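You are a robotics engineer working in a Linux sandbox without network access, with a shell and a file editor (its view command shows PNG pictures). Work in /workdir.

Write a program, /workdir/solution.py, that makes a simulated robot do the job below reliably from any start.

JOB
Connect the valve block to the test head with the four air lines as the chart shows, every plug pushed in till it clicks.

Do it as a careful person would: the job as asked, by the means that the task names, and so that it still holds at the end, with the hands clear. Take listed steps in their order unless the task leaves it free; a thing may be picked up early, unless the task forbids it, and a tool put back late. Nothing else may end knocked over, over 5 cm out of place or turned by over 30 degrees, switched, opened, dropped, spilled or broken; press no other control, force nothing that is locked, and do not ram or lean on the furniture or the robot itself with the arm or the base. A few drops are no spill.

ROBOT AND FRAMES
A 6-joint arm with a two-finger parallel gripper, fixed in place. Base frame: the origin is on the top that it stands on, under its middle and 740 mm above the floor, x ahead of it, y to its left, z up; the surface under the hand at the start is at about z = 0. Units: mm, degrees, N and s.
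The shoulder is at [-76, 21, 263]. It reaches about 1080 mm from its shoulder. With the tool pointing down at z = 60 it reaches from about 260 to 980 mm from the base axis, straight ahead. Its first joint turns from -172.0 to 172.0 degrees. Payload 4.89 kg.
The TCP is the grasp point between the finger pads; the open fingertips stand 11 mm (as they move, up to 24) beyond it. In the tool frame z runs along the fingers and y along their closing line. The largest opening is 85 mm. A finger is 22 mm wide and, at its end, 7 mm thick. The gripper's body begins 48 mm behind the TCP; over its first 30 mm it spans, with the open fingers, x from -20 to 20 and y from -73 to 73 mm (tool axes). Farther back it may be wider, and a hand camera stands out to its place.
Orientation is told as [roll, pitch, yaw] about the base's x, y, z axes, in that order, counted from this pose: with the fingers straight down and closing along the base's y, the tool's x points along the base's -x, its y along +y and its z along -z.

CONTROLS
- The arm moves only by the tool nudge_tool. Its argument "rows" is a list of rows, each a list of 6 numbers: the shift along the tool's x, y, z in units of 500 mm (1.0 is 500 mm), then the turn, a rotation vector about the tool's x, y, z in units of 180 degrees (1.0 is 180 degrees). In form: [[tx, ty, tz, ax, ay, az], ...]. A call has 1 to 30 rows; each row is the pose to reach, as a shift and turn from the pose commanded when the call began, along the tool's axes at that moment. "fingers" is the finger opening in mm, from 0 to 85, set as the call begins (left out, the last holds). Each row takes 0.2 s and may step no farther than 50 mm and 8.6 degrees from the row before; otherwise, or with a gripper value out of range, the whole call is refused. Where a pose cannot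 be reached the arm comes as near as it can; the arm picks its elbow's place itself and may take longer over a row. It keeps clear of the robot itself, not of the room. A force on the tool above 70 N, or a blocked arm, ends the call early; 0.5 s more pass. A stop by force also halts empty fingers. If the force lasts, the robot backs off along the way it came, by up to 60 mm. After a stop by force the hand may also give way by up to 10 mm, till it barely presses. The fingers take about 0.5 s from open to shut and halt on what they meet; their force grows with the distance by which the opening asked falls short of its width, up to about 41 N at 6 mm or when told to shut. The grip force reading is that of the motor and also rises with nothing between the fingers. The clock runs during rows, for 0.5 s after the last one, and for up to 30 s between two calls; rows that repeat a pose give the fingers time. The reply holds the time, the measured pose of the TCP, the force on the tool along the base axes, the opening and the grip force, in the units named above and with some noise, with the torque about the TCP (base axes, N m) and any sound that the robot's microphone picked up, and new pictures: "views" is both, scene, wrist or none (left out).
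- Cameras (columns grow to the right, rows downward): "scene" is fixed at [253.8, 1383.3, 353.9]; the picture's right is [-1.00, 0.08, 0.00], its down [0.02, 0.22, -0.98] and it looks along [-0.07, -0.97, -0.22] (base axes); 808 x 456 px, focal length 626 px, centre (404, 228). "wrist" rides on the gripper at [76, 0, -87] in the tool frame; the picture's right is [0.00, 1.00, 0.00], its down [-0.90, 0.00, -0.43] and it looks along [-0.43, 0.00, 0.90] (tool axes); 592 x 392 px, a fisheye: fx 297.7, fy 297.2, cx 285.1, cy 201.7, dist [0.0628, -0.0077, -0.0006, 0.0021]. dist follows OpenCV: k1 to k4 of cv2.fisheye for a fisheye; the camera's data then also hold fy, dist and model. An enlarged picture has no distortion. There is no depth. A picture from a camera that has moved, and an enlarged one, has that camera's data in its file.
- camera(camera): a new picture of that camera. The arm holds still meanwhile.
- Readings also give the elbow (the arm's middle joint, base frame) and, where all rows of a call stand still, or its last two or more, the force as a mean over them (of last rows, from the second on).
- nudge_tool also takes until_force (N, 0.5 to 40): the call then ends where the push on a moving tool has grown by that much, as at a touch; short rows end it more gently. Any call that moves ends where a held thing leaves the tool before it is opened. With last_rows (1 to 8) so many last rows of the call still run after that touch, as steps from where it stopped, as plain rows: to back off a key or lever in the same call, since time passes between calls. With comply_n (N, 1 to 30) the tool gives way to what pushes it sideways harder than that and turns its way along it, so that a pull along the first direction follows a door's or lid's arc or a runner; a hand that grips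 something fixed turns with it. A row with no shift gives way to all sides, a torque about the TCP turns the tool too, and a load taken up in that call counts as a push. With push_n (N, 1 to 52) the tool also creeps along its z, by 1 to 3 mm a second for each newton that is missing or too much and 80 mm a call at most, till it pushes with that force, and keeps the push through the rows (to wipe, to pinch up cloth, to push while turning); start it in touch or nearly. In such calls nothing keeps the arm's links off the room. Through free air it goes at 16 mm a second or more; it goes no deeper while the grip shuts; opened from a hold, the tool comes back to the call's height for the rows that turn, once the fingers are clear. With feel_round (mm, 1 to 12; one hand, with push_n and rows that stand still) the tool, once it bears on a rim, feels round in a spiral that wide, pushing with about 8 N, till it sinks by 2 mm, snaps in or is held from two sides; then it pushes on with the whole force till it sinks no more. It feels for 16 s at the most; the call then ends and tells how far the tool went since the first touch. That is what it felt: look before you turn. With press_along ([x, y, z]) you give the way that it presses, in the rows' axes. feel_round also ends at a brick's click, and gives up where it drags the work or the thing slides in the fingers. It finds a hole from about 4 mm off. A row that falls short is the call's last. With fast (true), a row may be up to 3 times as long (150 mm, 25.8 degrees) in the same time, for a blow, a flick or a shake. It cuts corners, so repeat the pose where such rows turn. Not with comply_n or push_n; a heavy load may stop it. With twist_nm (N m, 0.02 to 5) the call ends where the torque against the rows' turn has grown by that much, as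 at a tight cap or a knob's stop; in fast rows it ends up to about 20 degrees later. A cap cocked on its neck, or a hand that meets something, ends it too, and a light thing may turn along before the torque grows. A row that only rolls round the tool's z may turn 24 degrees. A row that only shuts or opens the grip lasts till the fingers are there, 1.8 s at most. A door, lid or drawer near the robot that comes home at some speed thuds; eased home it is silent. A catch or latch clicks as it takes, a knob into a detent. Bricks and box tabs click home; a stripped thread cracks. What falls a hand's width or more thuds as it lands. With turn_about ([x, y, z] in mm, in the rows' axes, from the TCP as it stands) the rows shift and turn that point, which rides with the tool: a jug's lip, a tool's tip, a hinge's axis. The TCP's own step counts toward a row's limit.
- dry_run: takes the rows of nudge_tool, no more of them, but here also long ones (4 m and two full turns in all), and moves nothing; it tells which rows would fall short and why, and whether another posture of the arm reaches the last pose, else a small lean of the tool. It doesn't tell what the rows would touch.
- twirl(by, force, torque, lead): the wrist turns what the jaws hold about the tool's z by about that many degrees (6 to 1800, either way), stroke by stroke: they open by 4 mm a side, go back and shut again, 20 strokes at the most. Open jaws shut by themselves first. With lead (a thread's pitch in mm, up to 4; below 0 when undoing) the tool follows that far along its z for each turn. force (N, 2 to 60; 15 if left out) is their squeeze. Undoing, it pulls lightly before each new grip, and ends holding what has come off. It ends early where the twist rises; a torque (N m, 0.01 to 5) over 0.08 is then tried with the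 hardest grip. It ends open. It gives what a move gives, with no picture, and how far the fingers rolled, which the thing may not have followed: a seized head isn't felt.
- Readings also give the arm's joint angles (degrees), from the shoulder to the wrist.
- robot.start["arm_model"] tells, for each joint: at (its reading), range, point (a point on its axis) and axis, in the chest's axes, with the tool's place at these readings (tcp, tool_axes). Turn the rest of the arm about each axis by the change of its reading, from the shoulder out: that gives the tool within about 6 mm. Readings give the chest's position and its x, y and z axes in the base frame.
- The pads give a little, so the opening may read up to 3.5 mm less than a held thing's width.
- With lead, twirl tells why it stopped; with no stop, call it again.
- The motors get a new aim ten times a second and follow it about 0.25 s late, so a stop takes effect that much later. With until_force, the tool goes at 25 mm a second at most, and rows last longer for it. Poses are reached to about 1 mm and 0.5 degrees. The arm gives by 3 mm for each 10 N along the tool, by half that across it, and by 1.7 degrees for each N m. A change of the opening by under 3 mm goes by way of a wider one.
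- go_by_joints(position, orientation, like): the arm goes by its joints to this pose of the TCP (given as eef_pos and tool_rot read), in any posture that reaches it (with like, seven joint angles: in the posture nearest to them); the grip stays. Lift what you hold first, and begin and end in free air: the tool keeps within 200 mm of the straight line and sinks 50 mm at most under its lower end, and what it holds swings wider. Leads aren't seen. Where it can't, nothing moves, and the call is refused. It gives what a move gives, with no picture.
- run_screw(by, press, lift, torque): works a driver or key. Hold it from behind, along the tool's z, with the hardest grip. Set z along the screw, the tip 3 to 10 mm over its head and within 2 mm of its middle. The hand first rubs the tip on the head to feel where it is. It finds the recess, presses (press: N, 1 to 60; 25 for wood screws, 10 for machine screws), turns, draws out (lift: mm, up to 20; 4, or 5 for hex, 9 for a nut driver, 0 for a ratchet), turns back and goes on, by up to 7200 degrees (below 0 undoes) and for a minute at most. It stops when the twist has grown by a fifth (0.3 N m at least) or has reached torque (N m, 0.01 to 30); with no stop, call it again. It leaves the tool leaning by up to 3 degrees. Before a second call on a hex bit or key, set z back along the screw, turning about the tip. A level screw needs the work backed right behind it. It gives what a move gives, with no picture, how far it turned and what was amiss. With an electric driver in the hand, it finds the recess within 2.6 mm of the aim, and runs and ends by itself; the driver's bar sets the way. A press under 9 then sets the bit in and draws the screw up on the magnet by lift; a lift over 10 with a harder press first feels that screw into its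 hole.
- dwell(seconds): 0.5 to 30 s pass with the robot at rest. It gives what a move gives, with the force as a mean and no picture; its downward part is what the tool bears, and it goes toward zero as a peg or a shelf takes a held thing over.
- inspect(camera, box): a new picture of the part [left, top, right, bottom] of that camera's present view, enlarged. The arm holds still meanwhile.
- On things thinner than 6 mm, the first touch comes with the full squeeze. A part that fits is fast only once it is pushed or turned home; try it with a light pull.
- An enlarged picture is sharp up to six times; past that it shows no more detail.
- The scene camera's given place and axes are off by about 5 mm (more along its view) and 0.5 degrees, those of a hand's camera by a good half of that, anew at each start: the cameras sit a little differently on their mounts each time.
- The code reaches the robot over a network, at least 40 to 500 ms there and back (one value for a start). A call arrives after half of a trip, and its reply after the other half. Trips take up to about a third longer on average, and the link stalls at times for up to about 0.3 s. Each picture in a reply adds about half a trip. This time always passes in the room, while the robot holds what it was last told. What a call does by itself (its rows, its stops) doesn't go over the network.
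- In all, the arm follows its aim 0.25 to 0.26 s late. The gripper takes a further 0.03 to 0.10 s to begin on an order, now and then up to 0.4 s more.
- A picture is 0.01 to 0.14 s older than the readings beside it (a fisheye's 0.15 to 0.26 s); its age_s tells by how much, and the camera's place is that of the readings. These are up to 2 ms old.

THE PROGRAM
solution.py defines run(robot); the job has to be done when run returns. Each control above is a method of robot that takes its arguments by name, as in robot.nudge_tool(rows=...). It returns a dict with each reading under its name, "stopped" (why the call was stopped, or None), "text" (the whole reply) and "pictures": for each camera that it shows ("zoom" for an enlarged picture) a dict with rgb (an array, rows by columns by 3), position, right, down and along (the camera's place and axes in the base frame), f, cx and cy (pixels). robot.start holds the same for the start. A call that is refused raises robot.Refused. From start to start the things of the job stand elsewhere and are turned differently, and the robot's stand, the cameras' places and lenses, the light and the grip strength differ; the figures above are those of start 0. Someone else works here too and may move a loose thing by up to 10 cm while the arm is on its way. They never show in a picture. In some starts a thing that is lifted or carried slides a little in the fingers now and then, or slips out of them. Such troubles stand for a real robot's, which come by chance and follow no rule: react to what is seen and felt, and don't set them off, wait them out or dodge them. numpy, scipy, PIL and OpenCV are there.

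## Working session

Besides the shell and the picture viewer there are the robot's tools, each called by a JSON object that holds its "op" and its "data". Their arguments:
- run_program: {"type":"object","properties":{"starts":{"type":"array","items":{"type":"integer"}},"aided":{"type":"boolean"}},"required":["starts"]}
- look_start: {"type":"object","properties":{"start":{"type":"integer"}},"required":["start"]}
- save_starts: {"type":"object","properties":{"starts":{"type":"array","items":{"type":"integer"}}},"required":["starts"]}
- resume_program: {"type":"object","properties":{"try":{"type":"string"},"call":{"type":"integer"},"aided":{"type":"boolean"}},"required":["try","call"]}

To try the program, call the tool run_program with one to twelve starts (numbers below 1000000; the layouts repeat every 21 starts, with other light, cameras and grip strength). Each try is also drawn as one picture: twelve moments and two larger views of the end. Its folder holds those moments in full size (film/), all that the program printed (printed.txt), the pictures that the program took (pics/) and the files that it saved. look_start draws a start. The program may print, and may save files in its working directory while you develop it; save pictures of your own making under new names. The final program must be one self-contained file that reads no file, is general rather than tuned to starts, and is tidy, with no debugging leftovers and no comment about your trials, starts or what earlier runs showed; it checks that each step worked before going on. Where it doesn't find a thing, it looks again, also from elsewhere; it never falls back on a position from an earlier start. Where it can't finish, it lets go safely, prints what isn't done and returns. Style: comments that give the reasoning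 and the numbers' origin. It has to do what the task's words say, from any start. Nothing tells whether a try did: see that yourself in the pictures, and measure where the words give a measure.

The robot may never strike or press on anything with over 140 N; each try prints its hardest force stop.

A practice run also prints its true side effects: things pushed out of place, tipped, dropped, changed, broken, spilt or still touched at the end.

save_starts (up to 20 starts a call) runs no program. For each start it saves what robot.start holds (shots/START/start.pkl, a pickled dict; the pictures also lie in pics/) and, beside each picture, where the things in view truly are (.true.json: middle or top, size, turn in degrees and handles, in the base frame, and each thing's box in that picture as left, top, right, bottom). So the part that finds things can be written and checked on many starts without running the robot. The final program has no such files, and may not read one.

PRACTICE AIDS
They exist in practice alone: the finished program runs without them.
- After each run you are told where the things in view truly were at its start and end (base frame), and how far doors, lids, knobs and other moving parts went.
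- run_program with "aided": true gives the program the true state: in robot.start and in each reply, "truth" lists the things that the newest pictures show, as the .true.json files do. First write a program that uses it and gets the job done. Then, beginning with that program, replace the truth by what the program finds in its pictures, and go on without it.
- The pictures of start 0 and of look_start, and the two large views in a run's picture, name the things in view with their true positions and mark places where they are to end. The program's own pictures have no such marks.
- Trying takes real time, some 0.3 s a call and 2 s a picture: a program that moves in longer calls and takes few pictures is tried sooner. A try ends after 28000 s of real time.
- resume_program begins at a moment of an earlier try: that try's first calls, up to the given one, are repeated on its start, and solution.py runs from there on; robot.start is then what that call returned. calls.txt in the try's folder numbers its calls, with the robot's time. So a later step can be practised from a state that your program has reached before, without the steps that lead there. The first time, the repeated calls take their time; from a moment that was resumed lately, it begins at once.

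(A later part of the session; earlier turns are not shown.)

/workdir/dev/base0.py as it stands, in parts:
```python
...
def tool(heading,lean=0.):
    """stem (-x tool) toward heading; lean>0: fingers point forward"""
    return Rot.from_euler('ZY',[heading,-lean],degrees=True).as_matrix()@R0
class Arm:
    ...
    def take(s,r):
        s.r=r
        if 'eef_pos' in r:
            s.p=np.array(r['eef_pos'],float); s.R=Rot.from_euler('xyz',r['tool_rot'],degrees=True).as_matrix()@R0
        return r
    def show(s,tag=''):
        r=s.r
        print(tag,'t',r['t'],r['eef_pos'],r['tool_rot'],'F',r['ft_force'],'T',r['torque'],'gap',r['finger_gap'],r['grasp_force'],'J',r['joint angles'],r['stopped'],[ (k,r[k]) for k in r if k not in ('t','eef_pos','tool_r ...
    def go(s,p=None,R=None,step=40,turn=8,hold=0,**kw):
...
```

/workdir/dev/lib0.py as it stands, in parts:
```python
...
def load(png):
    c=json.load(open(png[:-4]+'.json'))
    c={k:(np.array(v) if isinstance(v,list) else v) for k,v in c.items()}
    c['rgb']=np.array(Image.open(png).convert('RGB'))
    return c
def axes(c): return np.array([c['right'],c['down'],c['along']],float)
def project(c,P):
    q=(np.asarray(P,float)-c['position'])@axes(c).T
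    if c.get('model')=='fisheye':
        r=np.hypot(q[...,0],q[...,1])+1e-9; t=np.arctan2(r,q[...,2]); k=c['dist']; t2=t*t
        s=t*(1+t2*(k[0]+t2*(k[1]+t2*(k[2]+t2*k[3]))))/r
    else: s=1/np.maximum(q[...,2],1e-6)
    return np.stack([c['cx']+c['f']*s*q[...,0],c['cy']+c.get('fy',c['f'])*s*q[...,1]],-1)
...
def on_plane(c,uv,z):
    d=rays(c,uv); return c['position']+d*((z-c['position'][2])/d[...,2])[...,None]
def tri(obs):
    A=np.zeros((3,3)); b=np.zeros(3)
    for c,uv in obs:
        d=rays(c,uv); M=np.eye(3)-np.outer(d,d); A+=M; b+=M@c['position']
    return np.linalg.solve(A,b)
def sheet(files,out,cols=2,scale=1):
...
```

View /workdir/dev/a.png

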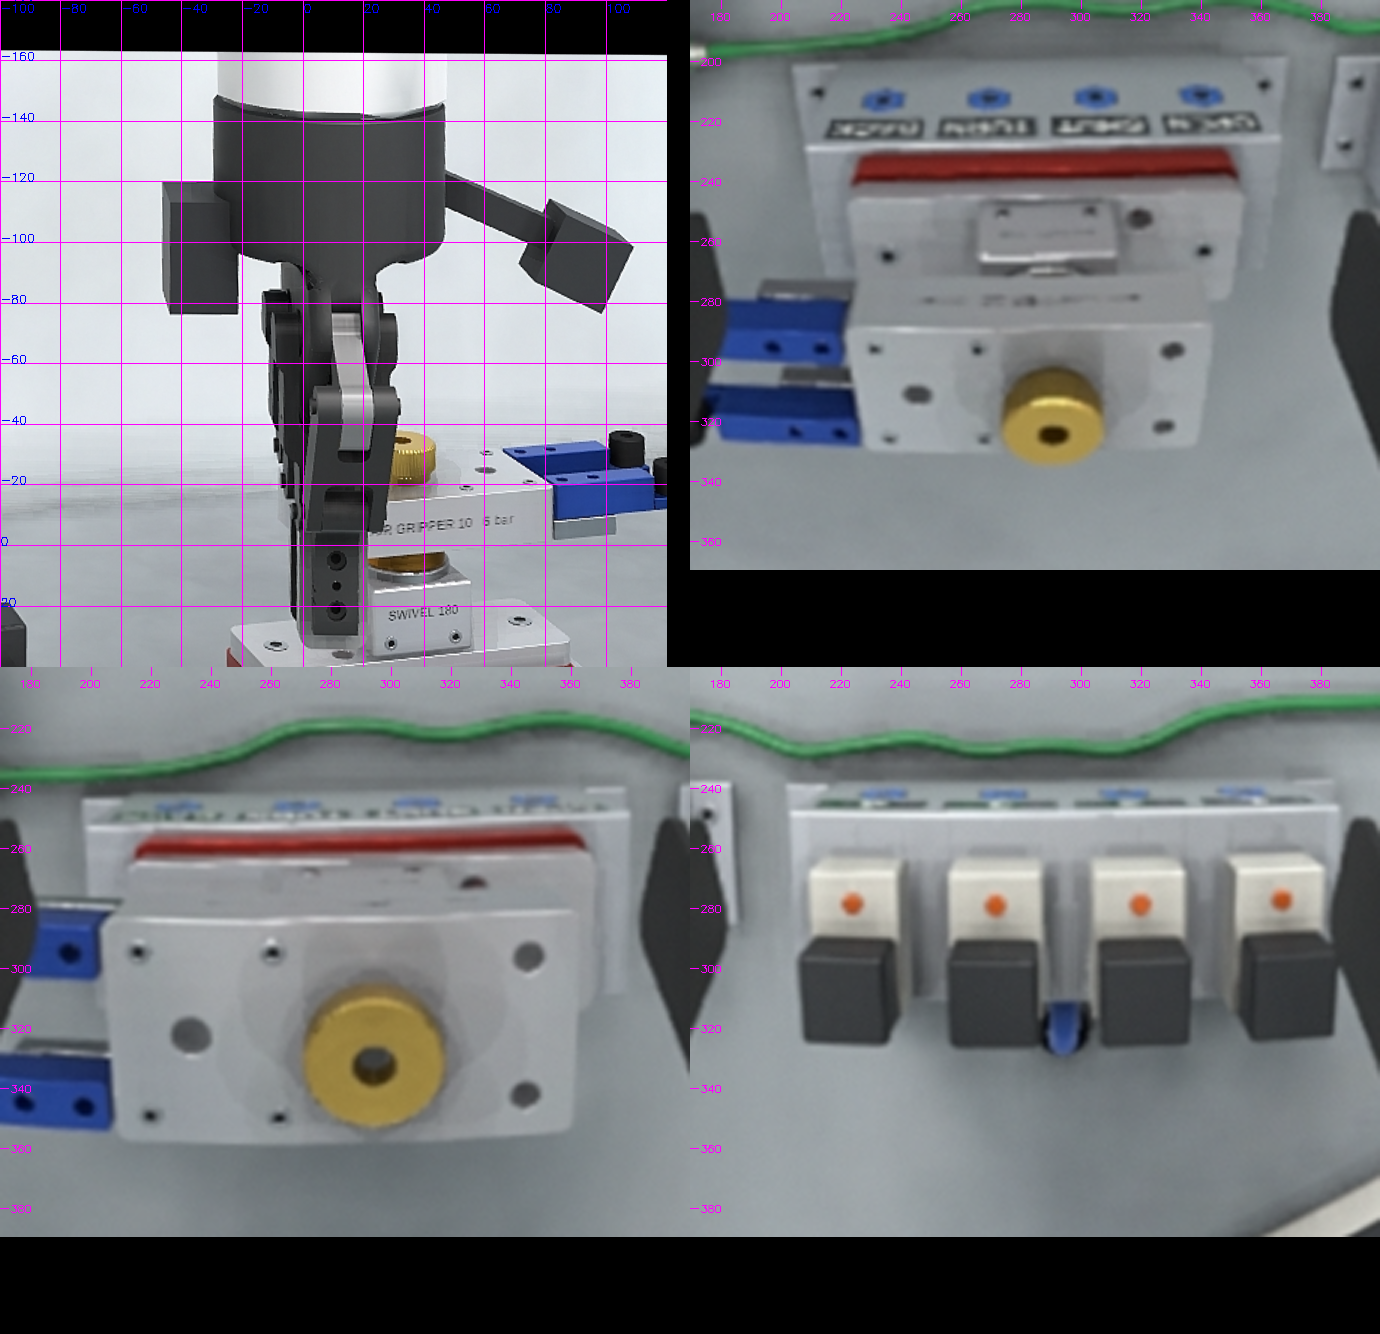

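```bash
cd /workdir; cat > dev/m5.py <<'E'
from lib0 import *
D='runs/004_start3/pics/'
w={k:load(D+f'{k:03d}_wrist.png') for k in (1,2,3,5,8,9,10)}
s1=load('runs/003_start3/pics/001_zoom.png'); s2=load('runs/003_start3/pics/002_zoom.png')
s1['cx']+=15;s1['cy']+=15;s2['cx']+=14;s2['cy']+=14.6
O=np.array([395.8,-558.85,0]); a=np.radians(135.05); A=np.array([[np.cos(a),np.sin(a),0],[-np.sin(a),np.cos(a),0],[0,0,1]])
B=lambda p:np.round(A@(p-O),1)
for n,o in {'arm front right':[(w[8],(223,287)),(w[9],(206,284)),(s2,(485,97))],'arm front left':[(w[8],(342,287)),(w[9],(360,281)),(s2,(311,114))],
 'arm back left':[(w[8],(338,328)),(w[9],(360,353)),(s2,(277,84))],
 'knob':[(w[8],(291,324)),(w[9],(294,332)),(s2,(372,64))],
 'block top right':[(w[8],(208,228)),(w[9],(198,251)),(s2,(526,245))],
 'block top left':[(w[8],(365,226)),(w[9],(379,249)),(s2,(236,273))],
 'plate top left':[(w[8],(354,244)),(w[9],(368,264)),(s2,(265,237))],
 'button1':[(w[10],(367,277)),(s1,(274,199))],'button4':[(w[10],(224,278)),(s1,(541,170))],
 'coil1 front left':[(w[10],(384,294)),(s1,(243,151))],'coil4 back right':[(w[10],(207,324)),(s1,(549,102))],
 'valve top left':[(w[10],(385,246)),(s1,(232,269))],'blue tip':[(s2,(594,103)),(w[1],(98,298))]}.items(): print(n,B(tri(o)))
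print('robot',B(np.array([60,0,0])))
c=w[1]
print('table edge',[B(on_plane(c,p,0)) for p in ([100,62],[290,44],[480,62])])
print('plate corner',B(tri([(w[8],(157,167)),(w[9],(153,178)),(w[1],(104,208))])), tri([(w[8],(157,167)),(w[9],(153,178)),(w[1],(104,208))]))
print('chart corner',B(on_plane(c,(566,231),0)),B(on_plane(c,(382,321),0)))
E
python3 dev/m5.py
```

```text
arm front right [347.1   5.1 159.5]
arm front left [249.2   6.  159.2]
arm back left [248.6  55.6 160.9]
knob [292.2  30.8 175.5]
block top right [376.5  -1.6  74.8]
block top left [209.7  -0.3  76.1]
plate top left [225.9   9.   92.8]
button1 [ 0.3 22.8 96.3]
button4 [121.   22.9  95.5]
coil1 front left [ -9.9  32.5 115.8]
coil4 back right [134.1  57.8 113.6]
valve top left [-22.3   0.   76. ]
blue tip [419.5  17.1 147.3]
robot [ 632.5 -158.3    0. ]
table edge [array([ 432.3, -259.9,    0. ]), array([ 173.1, -258.5,    0. ]), array([ -90.3, -254.5,    0. ])]
plate corner [424.2 -70.5  67.5] [ 145.43304335 -209.27771791   67.45898003]
chart corner [-396.6   31.3    0. ] [ -3.5 217.6   0. ]
```

```bash
cd /workdir; cat > dev/m6.py <<'E'
from lib0 import *
from scipy import ndimage as ndi
from scipy.optimize import least_squares
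D='runs/004_start3/pics/'
cams=[load(D+f'{k:03d}_wrist.png') for k in (1,2,3,5,8,13)]+[load(D+'004_zoom.png'),load(D+'007_zoom.png')]
US=np.array([0,40,80,120,230,270,310,350.])
def ports(x):
    u=np.array([np.cos(x[2]),np.sin(x[2]),0]); return np.array([x[0],x[1],x[3]])+(US*x[5]+(US>200)*x[4])[:,None]*u
x0=np.array([395.8,-558.85,np.radians(135),42,0,1.008]+[0]*6)
obs=[]
for c in cams:
    a=c['rgb'].astype(float); b=(a[...,2]-a[...,0])/(a.sum(-1)+30)
    lab,n=ndi.label(ndi.binary_fill_holes(ndi.binary_closing(b>0.13)))
    cen=np.array(ndi.center_of_mass(lab>0,lab,range(1,n+1)))[:,::-1]
    uv=project(c,ports(x0))
    for i in range(8):
        d=np.linalg.norm(cen-uv[i],axis=1)
        if d.min()<4: obs.append((c,i,cen[d.argmin()]))
print(len(obs))
def fix(c,x):
    A=axes(c); c=dict(c); c['position']=c['position']+x[6:9]@A
    c['right'],c['down'],c['along']=Rot.from_rotvec(x[9:12],degrees=True).as_matrix().T@A
    return c
def res(x):
    P=ports(x); return np.concatenate([project(fix(c,x),P[i])-uv for c,i,uv in obs]+[x[6:9]/3*.3,x[9:12]/.3*.3])
f=least_squares(res,x0,loss='soft_l1',f_scale=.3); print(np.round(f.x,3),np.degrees(f.x[2])); print(np.round(f.fun,1))
print(np.sqrt(np.diag(np.linalg.inv(f.jac.T@f.jac)))*.3)
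E
python3 dev/m6.py
```

```text
44
[ 3.97009e+02 -5.61192e+02  2.34900e+00  5.14990e+01  8.76000e-01
  1.00500e+00  2.20200e+00  5.42000e+00 -8.54500e+00 -1.21000e-01
  3.18000e-01  5.00000e-01] 134.6109498500123
[ 0.2 -0.6  0.1 -0.5  0.2 -0.4  0.2 -0.   0.   0.4  0.2  0.5 -0.1  0.9
  0.   0.9 -2.  -2.3  2.7 -1.9 -0.7 -1.8 -0.7 -1.  -0.6 -0.8 -0.2 -0.7
 -3.3 -1.1 -2.  -0.6 -0.9 -0.1 -0.4  1.2 -0.3  1.6 -0.4  1.8 -3.1  0.4
 -2.7  0.5 -2.2  0.6  1.4  1.3  0.1  0.9  1.   1.   2.   1.1  0.2  0.4
  0.2  0.3  0.6  0.2  0.6  0.3  0.3  0.1  0.5  0.1  0.5  0.   0.6  0.
 -0.3 -0.5  0.1  0.   0.4  0.2  0.7  0.   3.5  0.8  0.2 -0.4 -4.4 -1.4
 -2.1 -1.  -0.1 -0.6  0.2  0.5 -0.9 -0.1  0.3  0.5]
[5.76557774e-01 3.84748782e-01 1.46669574e-03 1.45302516e+00
 4.68262842e-01 1.94282511e-03 4.92437117e-01 1.55916086e+00
 1.35711161e+00 1.74938834e-01 4.64686894e-02 7.23974754e-02]
```

```bash
cd /workdir; cat dev/base0.py > solution.py; cat >> solution.py <<'E'
def run(robot):
    a=Arm(robot); a.show()
    O=np.array([395.8,-558.85,0]); h=-135.
    v=np.array([np.cos(np.radians(h)),np.sin(np.radians(h)),0]); u=np.array([v[1],-v[0],0]); Z=np.array([0,0,1.])
    B=lambda x,y,z:O+u*x+v*y+Z*z
    a.go(B(175,-150,300),tool(h))
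    for (x,y,z,dh,lean) in ((175,-170,130,0,40),(60,-70,70,0,35),(290,-70,70,0,35),(170,-90,80,-35,35),(170,-90,80,35,35),(60,-60,120,0,10),(290,-70,120,0,15),(-10,-80,70,-35,35)):
        a.go(B(x,y,z),tool(h+dh,lean),hold=3,views='wrist'); a.show()
        r=robot.inspect(camera='wrist',box=[150,70,420,340])
    a.go(B(-150,-60,100),tool(h))
    for g,lean in ((30,0),(14,0),(14,22)):
        a.go(B(-150,-60,40),tool(h,lean),fingers=g,hold=2); a.show()
        a.go(B(-150,-60,10),step=2,until_force=4); a.show('touch')
        a.take(robot.dwell(seconds=.5)); a.show('dwell')
        a.go(a.p+Z*2,hold=3); a.show('up2')
    a.go(B(-150,-60,100),tool(h))
E
```

```text
(no output)
```

{"op": "run_program", "data": {"starts": [3]}}

```text
start 3: the program ran to its end; ended at 53 s after 31 calls; force stops 0; side effects: none; picture: runs/005_start3/film.png
truly, at the start (base frame, mm): blue air line middle [444.0, -397.0, 4.0]; blue air plug middle [676.0, -548.0, 7.0], turned -128.0 degrees; blue air plug middle [215.0, -242.0, 7.0], turned -117.0 degrees; yellow air line middle [370.0, -245.0, 4.0]; yellow air plug middle [565.0, -441.0, 7.0], turned -127.0 degrees; yellow air plug middle [174.0, -49.0, 7.0], turned 43.0 degrees; green air line middle [283.0, -422.0, 4.0]; green air plug middle [488.0, -608.0, 7.0], turned 39.0 degrees; green air plug middle [80.0, -235.0, 7.0], turned 44.0 degrees; red air line middle [376.0, -356.0, 5.0]; red air plug middle [566.0, -556.0, 7.0], turned 44.0 degrees; red air plug middle [196.0, -145.0, 7.0], turned -142.0 degrees
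truly, at the end (base frame, mm): blue air line middle [444.0, -397.0, 4.0]; blue air plug middle [676.0, -548.0, 7.0], turned -128.0 degrees; blue air plug middle [215.0, -242.0, 7.0], turned -117.0 degrees; yellow air line middle [370.0, -245.0, 4.0]; yellow air plug middle [565.0, -441.0, 7.0], turned -127.0 degrees; yellow air plug middle [174.0, -49.0, 7.0], turned 43.0 degrees; green air line middle [283.0, -422.0, 4.0]; green air plug middle [488.0, -608.0, 7.0], turned 39.0 degrees; green air plug middle [80.0, -235.0, 7.0], turned 44.0 degrees; red air line middle [376.0, -356.0, 5.0]; red air plug middle [566.0, -556.0, 7.0], turned 44.0 degrees; red air plug middle [196.0, -145.0, 7.0], turned -142.0 degrees; air line chart middle [418.0, -867.0, 133.0], turned 162.0 degrees
0, -0.2, -0.8] T [0.01, -0.03, -0.02] gap 14.0 0.1 J [-61.9, 56.0, 0.0, 67.8, 123.7, 90.1, 72.8] None [('mean force', [0.18, 0.05, 0.22]), ("joints allow a turn about the tool's z of", [100.0, -240.0])] 6694.4
touch t 41.7 [544.8, -622.6, 24.2] [-0.2, -0.1, -134.7] F [0.1, 0.1, 0.7] T [-0.02, 0.0, -0.02] gap 14.0 0.1 J [-61.8, 57.3, 0.0, 67.8, 125.0, 90.1, 72.8] stopped in row 10: the force on the tool changed by as much as was asked; the commanded pose now lies on the row's line, as far along as the tool got [("joints allow a turn about the tool's z of", [100.0, -240.0]), ('stopped in row 10', "the force on the tool changed by as much as was asked; the commanded pose now lies on the row's line, as far along as the tool got")] 6695.3
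dwell t 42.9 [544.8, -622.6, 24.2] [-0.2, -0.1, -134.7] F [1.0, 0.0, 0.6] T [-0.01, 0.01, -0.01] gap 14.0 0.0 J [-61.8, 57.3, 0.0, 67.8, 125.0, 90.1, 72.8] None [('mean force', [-0.23, 0.16, 0.6])] 6695.9
up2 t 44.4 [544.9, -622.8, 26.4] [-0.2, -0.1, -134.7] F [-0.4, 0.1, 0.4] T [0.02, 0.01, -0.01] gap 14.0 0.1 J [-61.8, 57.2, 0.0, 67.8, 124.9, 90.1, 72.8] None [('mean force', [-0.23, -0.06, -0.1]), ("joints allow a turn about the tool's z of", [100.0, -240.0])] 6696.4
 t 46.1 [544.0, -621.8, 39.6] [0.0, -22.0, -135.1] F [-1.3, 0.4, -0.6] T [-0.04, -0.01, -0.02] gap 14.0 0.1 J [-55.4, 57.3, 0.0, 69.7, 131.1, 111.6, 78.9] None [('mean force', [-0.14, -0.17, 0.16]), ("joints allow a turn about the tool's z of", [90.0, -250.0])] 6697.0
touch t 48.7 [544.7, -622.6, 26.5] [0.0, -21.9, -135.1] F [-0.4, 0.5, 0.4] T [0.01, -0.03, 0.0] gap 14.0 0.0 J [-55.4, 58.5, 0.0, 69.4, 132.1, 111.6, 78.9] stopped in row 9: the force on the tool changed by as much as was asked; the commanded pose now lies on the row's line, as far along as the tool got [("joints allow a turn about the tool's z of", [90.0, -250.0]), ('stopped in row 9', "the force on the tool changed by as much as was asked; the commanded pose now lies on the row's line, as far along as the tool got")] 6698.1
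dwell t 49.9 [544.6, -622.6, 26.5] [0.0, -21.9, -135.1] F [-0.7, -0.2, -0.2] T [0.01, 0.03, -0.01] gap 14.0 0.1 J [-55.4, 58.5, 0.0, 69.4, 132.1, 111.6, 78.9] None [('mean force', [-0.02, -0.01, 0.38])] 6698.7
up2 t 51.4 [544.3, -622.5, 28.9] [0.0, -22.0, -135.1] F [0.4, 0.0, 0.3] T [-0.02, -0.03, -0.02] gap 14.0 0.1 J [-55.4, 58.3, 0.0, 69.5, 131.9, 111.6, 78.9] None [('mean force', [-0.06, -0.03, -0.07]), ("joints allow a turn about the tool's z of", [90.0, -250.0])] 6699.2
```

```bash
cd /workdir; cut -c1-135 runs/005_start3/printed.txt; cat > dev/m7.py <<'E'
from lib0 import *
import glob
from scipy import ndimage as ndi
from scipy.optimize import least_squares
D='runs/005_start3/pics/'
cams=[load(f) for f in sorted(glob.glob(D+'*.png'))[2:]]
US=np.array([0,40,80,120,230,270,310,350.])
def ports(x):
    u=np.array([np.cos(x[2]),np.sin(x[2]),0]); return np.array([x[0],x[1],x[3]])+(US*x[5]+(US>200)*x[4])[:,None]*u
x0=np.array([395.8,-558.85,np.radians(135),42,0,1.008]+[0]*6)
u=np.array([np.cos(x0[2]),np.sin(x0[2]),0]); Z=np.array([0,0,1.])
obs=[]; tiles=[]
g=np.arange(-14,14.01,.25); X,Y=np.meshgrid(g,-g)
for c in cams:
    row=[]
    for i,P in enumerate(ports(x0)):
        uv=project(c,P+X[...,None]*u+Y[...,None]*Z).astype(np.float32)
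        im=cv2.remap(c['rgb'],uv[...,0],uv[...,1],cv2.INTER_CUBIC); 
        a=im.astype(float); b=(a[...,2]-a[...,0])
        m=b>0.5*(np.percentile(b,97)+np.percentile(b,30))
        lab,n=ndi.label(m)
        if n and np.percentile(b,97)>40:
            k=lab==np.argmax(np.bincount(lab.ravel())[1:])+1; f=ndi.binary_fill_holes(k)
            if (f&~k).sum()>200 and f.sum()/16>130:
                x,y=X[f].mean(),Y[f].mean(); obs.append((c,i,project(c,P+x*u+y*Z),f.sum()/16,(f&~k).sum()/16)); cv2.circle(im,(int((x+14)*4+.5),int((14-y)*4+.5)),2,(255,0,0),-1)
        row.append(im)
    tiles.append(np.hstack(row))
Image.fromarray(np.vstack(tiles[:8])).save('dev/a.png')
print(len(obs),[(round(o[3]),round(o[4])) for o in obs])
def fix(c,x):
    A=axes(c); c=dict(c); c['position']=c['position']+x[6:9]@A
    c['right'],c['down'],c['along']=Rot.from_rotvec(x[9:12],degrees=True).as_matrix().T@A
    return c
for name,sel in (('fish',[o for o in obs if 'dist' in o[0]]),('zoom',[o for o in obs if 'dist' not in o[0]])):
  def res(x):
    P=ports(x); return np.concatenate([project(fix(c,x),P[i])-uv for c,i,uv,_,_ in sel]+[x[6:9]/3*.2,x[9:12]/.3*.2])
  f=least_squares(res,x0,loss='soft_l1',f_scale=.3); print(name,np.round(f.x,3),np.degrees(f.x[2])); print(np.round(f.fun,1))
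  print(np.round(np.sqrt(np.diag(np.linalg.inv(f.jac.T@f.jac)))*.2,2))
E
python3 dev/m7.py
```

```text
 t 0.0 [38.8, -591.4, 342.9] [0.0, 0.0, -0.1] F [-0.4, 0.3, 0.1] T [-0.01, -0.03, -0.05] gap 85.3 0.2 J [-105.1, 12.9, 0.0, 90.7, 103.6
 t 6.6 [392.5, -315.1, 130.6] [0.2, -40.0, -134.7] F [-0.3, 0.4, 0.2] T [-0.01, 0.04, -0.01] gap 85.3 0.0 J [-40.8, 22.5, 0.0, 126.0, 1
 t 9.3 [402.4, -467.9, 69.2] [0.1, -35.2, -135.5] F [0.5, -0.1, -0.3] T [0.03, 0.08, -0.02] gap 85.3 0.0 J [-53.4, 38.4, 0.0, 111.5, 15
 t 12.3 [239.8, -303.2, 70.8] [0.2, -34.7, -135.1] F [0.6, -0.7, 0.1] T [0.01, -0.01, 0.01] gap 85.3 0.0 J [-59.5, 26.5, 0.0, 149.2, 18
 t 15.0 [339.1, -374.8, 80.1] [0.0, -35.1, -169.8] F [0.5, -0.3, -1.0] T [-0.02, 0.01, -0.03] gap 85.3 0.1 J [-54.3, 29.9, 0.0, 116.1, 
 t 18.6 [339.2, -375.3, 79.3] [0.1, -35.2, -100.0] F [-0.3, -0.2, -0.7] T [-0.02, -0.02, 0.0] gap 85.3 0.0 J [-58.5, 32.8, 0.0, 140.9, 
 t 21.6 [395.1, -474.2, 119.5] [-0.3, -10.2, -135.0] F [-0.4, -0.4, 0.1] T [0.01, -0.01, 0.01] gap 85.3 0.0 J [-64.0, 27.3, 0.0, 110.1,
 t 24.6 [241.6, -304.1, 120.3] [0.0, -14.7, -134.9] F [0.1, 0.1, -0.1] T [-0.01, -0.01, 0.02] gap 85.3 0.1 J [-72.1, 4.1, 0.0, 147.3, 1
 t 27.9 [458.9, -509.8, 70.1] [-0.1, -35.0, -170.0] F [-0.3, -0.2, 0.9] T [-0.01, 0.01, 0.0] gap 85.3 0.1 J [-52.9, 47.6, 0.0, 82.1, 11
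 t 31.9 [544.3, -622.3, 40.4] [0.5, 0.2, -135.2] F [0.0, 1.5, 0.5] T [-0.01, 0.04, -0.01] gap 30.0 0.0 J [-62.0, 55.7, 0.0, 68.6, 124.7
touch t 34.9 [544.2, -622.7, 23.8] [0.4, 0.2, -135.2] F [-0.8, -0.3, 1.1] T [0.02, 0.03, 0.03] gap 30.0 0.6 J [-62.0, 57.1, 0.0, 68.5, 
dwell t 36.2 [544.2, -622.7, 23.8] [0.5, 0.2, -135.2] F [1.3, 0.8, 0.6] T [-0.02, 0.01, 0.01] gap 30.0 0.4 J [-62.0, 57.1, 0.0, 68.5, 1
up2 t 37.7 [543.9, -621.9, 25.1] [0.5, 0.2, -135.2] F [-0.7, 0.6, -0.8] T [0.0, -0.01, 0.01] gap 30.0 0.1 J [-62.0, 56.9, 0.0, 68.7, 12
 t 39.0 [544.0, -622.9, 39.8] [-0.2, -0.1, -134.7] F [-1.0, -0.2, -0.8] T [0.01, -0.03, -0.02] gap 14.0 0.1 J [-61.9, 56.0, 0.0, 67.8, 
touch t 41.7 [544.8, -622.6, 24.2] [-0.2, -0.1, -134.7] F [0.1, 0.1, 0.7] T [-0.02, 0.0, -0.02] gap 14.0 0.1 J [-61.8, 57.3, 0.0, 67.8,
dwell t 42.9 [544.8, -622.6, 24.2] [-0.2, -0.1, -134.7] F [1.0, 0.0, 0.6] T [-0.01, 0.01, -0.01] gap 14.0 0.0 J [-61.8, 57.3, 0.0, 67.8
up2 t 44.4 [544.9, -622.8, 26.4] [-0.2, -0.1, -134.7] F [-0.4, 0.1, 0.4] T [0.02, 0.01, -0.01] gap 14.0 0.1 J [-61.8, 57.2, 0.0, 67.8, 
 t 46.1 [544.0, -621.8, 39.6] [0.0, -22.0, -135.1] F [-1.3, 0.4, -0.6] T [-0.04, -0.01, -0.02] gap 14.0 0.1 J [-55.4, 57.3, 0.0, 69.7, 
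touch t 48.7 [544.7, -622.6, 26.5] [0.0, -21.9, -135.1] F [-0.4, 0.5, 0.4] T [0.01, -0.03, 0.0] gap 14.0 0.0 J [-55.4, 58.5, 0.0, 69.4,
dwell t 49.9 [544.6, -622.6, 26.5] [0.0, -21.9, -135.1] F [-0.7, -0.2, -0.2] T [0.01, 0.03, -0.01] gap 14.0 0.1 J [-55.4, 58.5, 0.0, 69
up2 t 51.4 [544.3, -622.5, 28.9] [0.0, -22.0, -135.1] F [0.4, 0.0, 0.3] T [-0.02, -0.03, -0.02] gap 14.0 0.1 J [-55.4, 58.3, 0.0, 69.5,
87 [(198, 33), (196, 35), (192, 37), (192, 39), (195, 39), (193, 38), (196, 36), (199, 34), (183, 58), (184, 58), (184, 58), (184, 57), (184, 58), (184, 58), (173, 54), (184, 56), (183, 56), (177, 54), (190, 48), (195, 44), (172, 57), (185, 59), (185, 59), (177, 59), (196, 39), (194, 43), (192, 48), (173, 54), (182, 55), (182, 55), (186, 55), (174, 59), (185, 59), (185, 58), (186, 59), (185, 56), (184, 56), (184, 56), (189, 48), (194, 45), (200, 38), (198, 32), (185, 59), (185, 59), (187, 59), (177, 57), (199, 31), (193, 39), (188, 44), (185, 50), (182, 54), (181, 55), (182, 57), (183, 57), (182, 58), (182, 58), (189, 47), (189, 48), (191, 48), (193, 47), (198, 38), (201, 34), (206, 28), (185, 59), (185, 59), (185, 58), (186, 59), (200, 23), (201, 32), (200, 35), (198, 39), (191, 48), (190, 50), (190, 50), (190, 48), (186, 58), (186, 59), (186, 59), (185, 59), (187, 55), (188, 52), (192, 47), (198, 41), (187, 59), (185, 60), (186, 60), (186, 59)]
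fish [ 3.95654e+02 -5.58654e+02  2.35700e+00  4.05420e+01  2.08000e-01
  9.99000e-01  1.10900e+00 -1.89800e+00  4.72700e+00 -4.24000e-01
  1.69000e-01  7.20000e-02] 135.02075193228853
[-0.1  0.1  0.   0.   0.   0.1  0.1  0.2  0.1  0.1  0.   0.1  0.   0.
  0.1  0.1  0.7  0.3  0.1  0.   0.  -0.  -0.4  0.2 -0.2 -0.  -0.2 -0.
 -0.2 -0.2 -0.2 -0.2 -0.2 -0.2  0.2  0.1 -0.4 -0.1 -0.2 -0.1 -0.1 -0.1
 -0.1 -0.1 -0.1 -0.1 -0.1 -0.1 -0.2 -0.1 -0.1 -0.1 -0.  -0.3 -0.2 -0.2
 -0.  -0.3 -0.  -0.2 -0.  -0.1 -0.  -0.  -0.2  0.1 -0.2  0.2 -0.  -0.2
  0.  -0.1  0.1 -0.1  0.2 -0.2  0.  -0.2  0.1 -0.2  0.1 -0.2  0.   0.1
  0.   0.1  0.1  0.1  0.2  0.2  0.2  0.3  0.3  0.3  0.3  0.3  0.4  0.3
 -0.1  0.3  0.   0.2  0.2  0.   0.2  0.1  0.1 -0.1  0.3 -0.3  0.1  0. ]
[0.14 0.13 0.   0.24 0.16 0.   0.17 0.24 0.15 0.03 0.02 0.02]
zoom [ 3.95536e+02 -5.58635e+02  2.35600e+00  4.06250e+01  3.09000e-01
  9.99000e-01  1.07600e+00 -1.72500e+00  4.48600e+00 -3.00000e-01
  8.00000e-02  1.15000e-01] 134.9947167090546
[-0.1  0.  -0.   0.   0.   0.1 -0.2  0.3 -0.1  0.3  0.2  0.3  1.5  0.5
 -0.3 -0.1 -0.2 -0.1 -0.9  0.4  0.5  0.1 -0.8 -0.3 -0.6 -0.3 -0.2 -0.2
 -0.6 -0.2 -0.3 -0.2 -0.  -0.3 -0.4 -0.1 -0.2 -0.4 -0.2 -0.3 -0.1 -0.2
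 -0.  -0.1  0.  -0.3  0.1 -0.3  0.3 -0.3  0.6 -0.2  0.3  0.4  0.4  0.3
  0.6  0.4  0.8  0.4 -0.2  0.4  0.2  0.3  0.4  0.1  0.7  0.   0.1 -0.1
  0.3 -0.2  0.1  0.1]
[0.14 0.11 0.   0.24 0.17 0.   0.19 0.24 0.19 0.03 0.03 0.02]
```

View /workdir/dev/a.png

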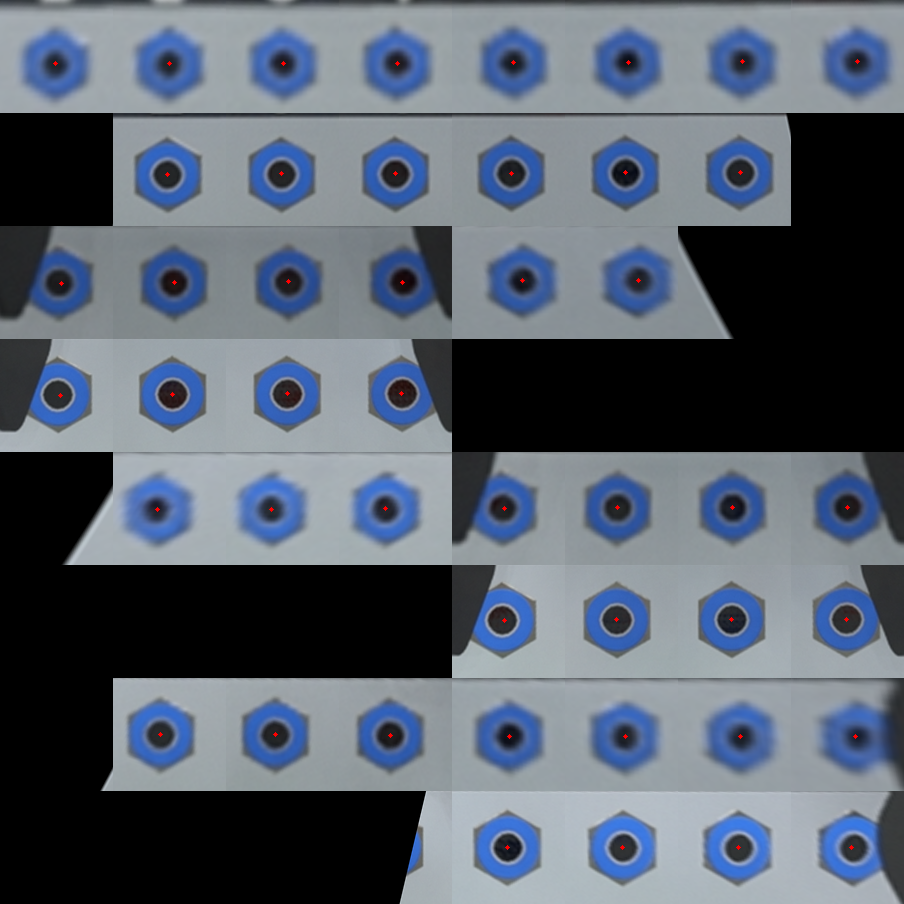

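```bash
cd /workdir; cat dev/base0.py > solution.py; cat >> solution.py <<'E'
def szoom(robot,c,p,w=70):
    q=p-c['position']; x=c['cx']+c['f']*q@c['right']/(q@c['along']); y=c['cy']+c['f']*q@c['down']/(q@c['along'])
    return robot.inspect(camera='scene',box=[int(x-w),int(y-w*.56),int(x+w),int(y+w*.56)])
def run(robot):
    a=Arm(robot); a.show(); sc=robot.start['pictures']['scene']
    O=np.array([395.6,-558.65,0]); h=-135.
    D=lambda h:np.array([np.cos(np.radians(h)),np.sin(np.radians(h)),0])
    v=D(h); u=D(h-90); Z=np.array([0,0,1.])
    B=lambda x,y,z:O+u*x+v*y+Z*z
    c=np.array([488.,-608,0]); hp=-51
    g=c-10.5*D(hp)
    a.go(g+Z*120,tool(hp,22),fingers=34); a.go(g+Z*40,hold=2,views='wrist');a.show()
    a.go(g+Z*27.3,hold=2,views='wrist'); a.show()
    a.go(hold=3,fingers=0,views='wrist'); a.show('shut')
    robot.inspect(camera='wrist',box=[225,200,345,320]); szoom(robot,sc,a.p)
    a.go(g+Z*70,hold=2,views='both'); a.show('lift')
    robot.inspect(camera='wrist',box=[225,200,345,320])
    a.go(B(80,-34-40,40.5+20.3),tool(h,22),step=15,turn=5,hold=2,views='both'); a.show('front')
    a.go(B(80,-34-5,40.5+20.3),tool(h,22),hold=2); a.show('near')
    robot.inspect(camera='wrist',box=[225,200,345,320]); szoom(robot,sc,a.p)
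    for k in range(12):
        a.go(a.p+v*2.5,hold=2); a.show('push')
        if np.array(a.r['ft_force'])@v<-30: break
    robot.inspect(camera='wrist',box=[225,200,345,320]); szoom(robot,sc,a.p)
E
```

```text
(no output)
```

{"op": "run_program", "data": {"starts": [3]}}

```text
start 3: the program ran to its end; ended at 34 s after 26 calls; force stops 0; side effects: al green line a is still touched; picture: runs/006_start3/film.png
truly, at the start (base frame, mm): blue air line middle [444.0, -397.0, 4.0]; blue air plug middle [676.0, -548.0, 7.0], turned -128.0 degrees; blue air plug middle [215.0, -242.0, 7.0], turned -117.0 degrees; yellow air line middle [370.0, -245.0, 4.0]; yellow air plug middle [565.0, -441.0, 7.0], turned -127.0 degrees; yellow air plug middle [174.0, -49.0, 7.0], turned 43.0 degrees; green air line middle [283.0, -422.0, 4.0]; green air plug middle [488.0, -608.0, 7.0], turned 39.0 degrees; green air plug middle [80.0, -235.0, 7.0], turned 44.0 degrees; red air line middle [376.0, -356.0, 5.0]; red air plug middle [566.0, -556.0, 7.0], turned 44.0 degrees; red air plug middle [196.0, -145.0, 7.0], turned -142.0 degrees
truly, at the end (base frame, mm): blue air line middle [445.0, -396.0, 4.0]; blue air plug middle [676.0, -548.0, 7.0], turned -128.0 degrees; blue air plug middle [215.0, -240.0, 7.0], turned 55.0 degrees; yellow air line middle [370.0, -245.0, 4.0]; yellow air plug middle [565.0, -441.0, 7.0], turned -127.0 degrees; yellow air plug middle [174.0, -49.0, 7.0], turned 43.0 degrees; green air line middle [253.0, -314.0, 13.0]; green air plug middle [347.0, -495.0, 40.0], turned 156.0 degrees; green air plug middle [7.0, -216.0, 7.0], turned 73.0 degrees; red air line middle [377.0, -355.0, 5.0]; red air plug middle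 [566.0, -556.0, 7.0], turned 45.0 degrees; red air plug middle [196.0, -145.0, 7.0], turned -142.0 degrees; air line chart middle [418.0, -867.0, 133.0], turned 162.0 degrees
's z of", [100.0, -240.0])] 6790.9
push t 23.0 [360.6, -480.4, 61.4] [0.5, -21.9, -135.3] F [3.9, 0.7, 0.2] T [0.02, -0.07, 0.05] gap 13.9 41.2 J [-62.9, 34.5, 0.0, 115.6, 157.5, 110.7, 71.0] None [('mean force', [3.96, 1.12, -0.17]), ("joints allow a turn about the tool's z of", [100.0, -240.0])] 6792.0
push t 24.4 [358.7, -482.3, 61.4] [0.5, -21.8, -135.3] F [4.5, 0.7, 0.0] T [0.03, -0.1, 0.1] gap 13.9 41.1 J [-63.2, 34.6, 0.0, 115.5, 157.6, 110.6, 70.7] None [('mean force', [3.96, 1.65, 0.02]), ("joints allow a turn about the tool's z of", [100.0, -240.0])] 6793.2
push t 25.7 [357.9, -483.0, 61.5] [0.5, -21.7, -135.3] F [7.9, 2.1, -0.6] T [0.05, -0.16, 0.13] gap 13.9 40.9 J [-63.4, 34.5, 0.0, 115.6, 157.7, 110.4, 70.4] None [('mean force', [7.7, 2.54, -0.25]), ("joints allow a turn about the tool's z of", [100.0, -240.0])] 6794.5
push t 27.0 [356.8, -484.1, 61.6] [0.3, -21.6, -135.1] F [9.5, 7.5, 0.5] T [0.14, -0.18, 0.05] gap 13.9 41.2 J [-63.5, 34.5, 0.0, 115.4, 157.4, 110.3, 70.2] None [('mean force', [8.53, 7.48, 0.67]), ("joints allow a turn about the tool's z of", [100.0, -240.0])] 6795.5
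push t 28.3 [354.2, -486.4, 61.6] [0.4, -21.7, -135.1] F [7.7, 4.5, 0.5] T [0.09, -0.16, 0.09] gap 13.9 40.8 J [-63.9, 34.6, 0.0, 115.5, 157.8, 110.3, 69.7] None [('mean force', [8.42, 4.05, -0.58]), ("joints allow a turn about the tool's z of", [100.0, -240.0]), ('heard', 'snap')] 6797.0
push t 29.6 [353.9, -487.1, 61.6] [0.4, -21.5, -135.1] F [10.6, 8.4, 0.2] T [0.1, -0.21, 0.1] gap 13.9 40.7 J [-64.0, 34.6, 0.0, 115.4, 157.6, 110.1, 69.6] None [('mean force', [11.61, 7.97, -0.14]), ("joints allow a turn about the tool's z of", [100.0, -240.0])] 6798.0
push t 30.9 [353.7, -487.2, 61.6] [0.4, -21.1, -135.0] F [16.7, 12.0, -0.4] T [0.19, -0.31, 0.06] gap 13.9 41.5 J [-64.2, 34.5, 0.0, 115.4, 157.6, 109.7, 69.4] None [('mean force', [16.77, 11.58, 0.81]), ("joints allow a turn about the tool's z of", [100.0, -240.0])] 6798.9
push t 32.2 [353.4, -487.6, 61.7] [0.4, -20.7, -135.0] F [20.0, 15.8, 1.7] T [0.32, -0.41, 0.03] gap 13.9 40.4 J [-64.4, 34.4, 0.0, 115.4, 157.3, 109.4, 69.2] None [('mean force', [20.06, 15.79, 1.53]), ("joints allow a turn about the tool's z of", [100.0, -240.0])] 6800.3
push t 33.5 [352.4, -488.7, 62.1] [0.3, -20.6, -135.0] F [20.9, 19.8, 3.9] T [0.33, -0.42, -0.06] gap 13.9 40.9 J [-64.6, 34.3, 0.0, 115.3, 157.0, 109.2, 69.2] None [('mean force', [20.95, 19.51, 3.76]), ("joints allow a turn about the tool's z of", [100.0, -240.0])] 6801.7
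```

```bash
cd /workdir; cut -c1-125 runs/006_start3/printed.txt | head -12; cat > dev/sh.py <<'E'
import sys
from lib0 import *
# sh.py out cols tile_w files...
w=int(sys.argv[3]); ims=[]
for f in sys.argv[4:]:
    i=np.array(Image.open(f).convert('RGB')); k=min(w/i.shape[1],w*.7/i.shape[0])
    i=cv2.resize(i,None,fx=k,fy=k,interpolation=cv2.INTER_AREA); cv2.putText(i,f.split('/')[-1][:-4],(4,14),0,.45,(255,0,255),1); ims.append(i)
sheet(ims,sys.argv[1],int(sys.argv[2]))
E
python3 dev/sh.py dev/a.png 4 480 $(ls runs/006_start3/pics/*.png | sed -n 4,20p)
```

```text
 t 0.0 [38.8, -591.4, 342.9] [0.0, 0.0, -0.1] F [-0.4, 0.3, 0.1] T [-0.01, -0.03, -0.05] gap 85.3 0.2 J [-105.1, 12.9, 0.0, 9
 t 5.0 [480.3, -601.7, 39.1] [0.2, -21.9, -51.1] F [0.4, 0.2, 0.6] T [0.04, -0.01, 0.0] gap 34.2 0.0 J [-67.7, 47.5, 0.0, 97.
 t 6.4 [481.6, -599.2, 27.8] [0.2, -21.9, -51.1] F [-0.8, 0.2, 0.5] T [-0.02, -0.01, 0.03] gap 34.2 0.3 J [-67.5, 48.7, 0.0, 
shut t 8.2 [481.5, -599.3, 28.2] [0.2, -22.0, -51.1] F [0.8, -0.3, 0.1] T [-0.05, 0.01, -0.01] gap 13.9 40.7 J [-67.5, 48.7, 
lift t 10.5 [481.7, -599.5, 69.9] [0.2, -21.9, -51.1] F [-0.8, 0.2, -0.4] T [-0.01, 0.0, -0.02] gap 13.9 41.4 J [-67.5, 44.0,
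front t 15.5 [391.3, -450.3, 59.3] [-0.1, -22.1, -134.8] F [0.5, -0.8, -0.5] T [-0.05, 0.03, 0.04] gap 13.9 40.3 J [-58.3, 34
near t 17.0 [366.2, -474.5, 61.7] [0.4, -22.0, -135.4] F [-0.2, 0.7, 0.0] T [0.03, -0.03, 0.0] gap 13.9 40.6 J [-62.0, 34.4, 
push t 19.0 [364.8, -475.2, 61.7] [0.4, -22.0, -135.4] F [0.2, -1.1, -0.2] T [-0.02, -0.02, 0.01] gap 13.9 40.7 J [-62.2, 34.
push t 20.4 [363.2, -477.9, 61.5] [0.4, -22.0, -135.4] F [0.1, 0.0, -0.3] T [-0.02, -0.01, 0.03] gap 13.9 40.4 J [-62.4, 34.5
push t 21.7 [361.5, -479.3, 61.2] [0.4, -22.0, -135.4] F [2.4, -1.1, -1.0] T [0.0, -0.01, 0.05] gap 13.9 40.6 J [-62.7, 34.6,
push t 23.0 [360.6, -480.4, 61.4] [0.5, -21.9, -135.3] F [3.9, 0.7, 0.2] T [0.02, -0.07, 0.05] gap 13.9 41.2 J [-62.9, 34.5, 
push t 24.4 [358.7, -482.3, 61.4] [0.5, -21.8, -135.3] F [4.5, 0.7, 0.0] T [0.03, -0.1, 0.1] gap 13.9 41.1 J [-63.2, 34.6, 0.
```

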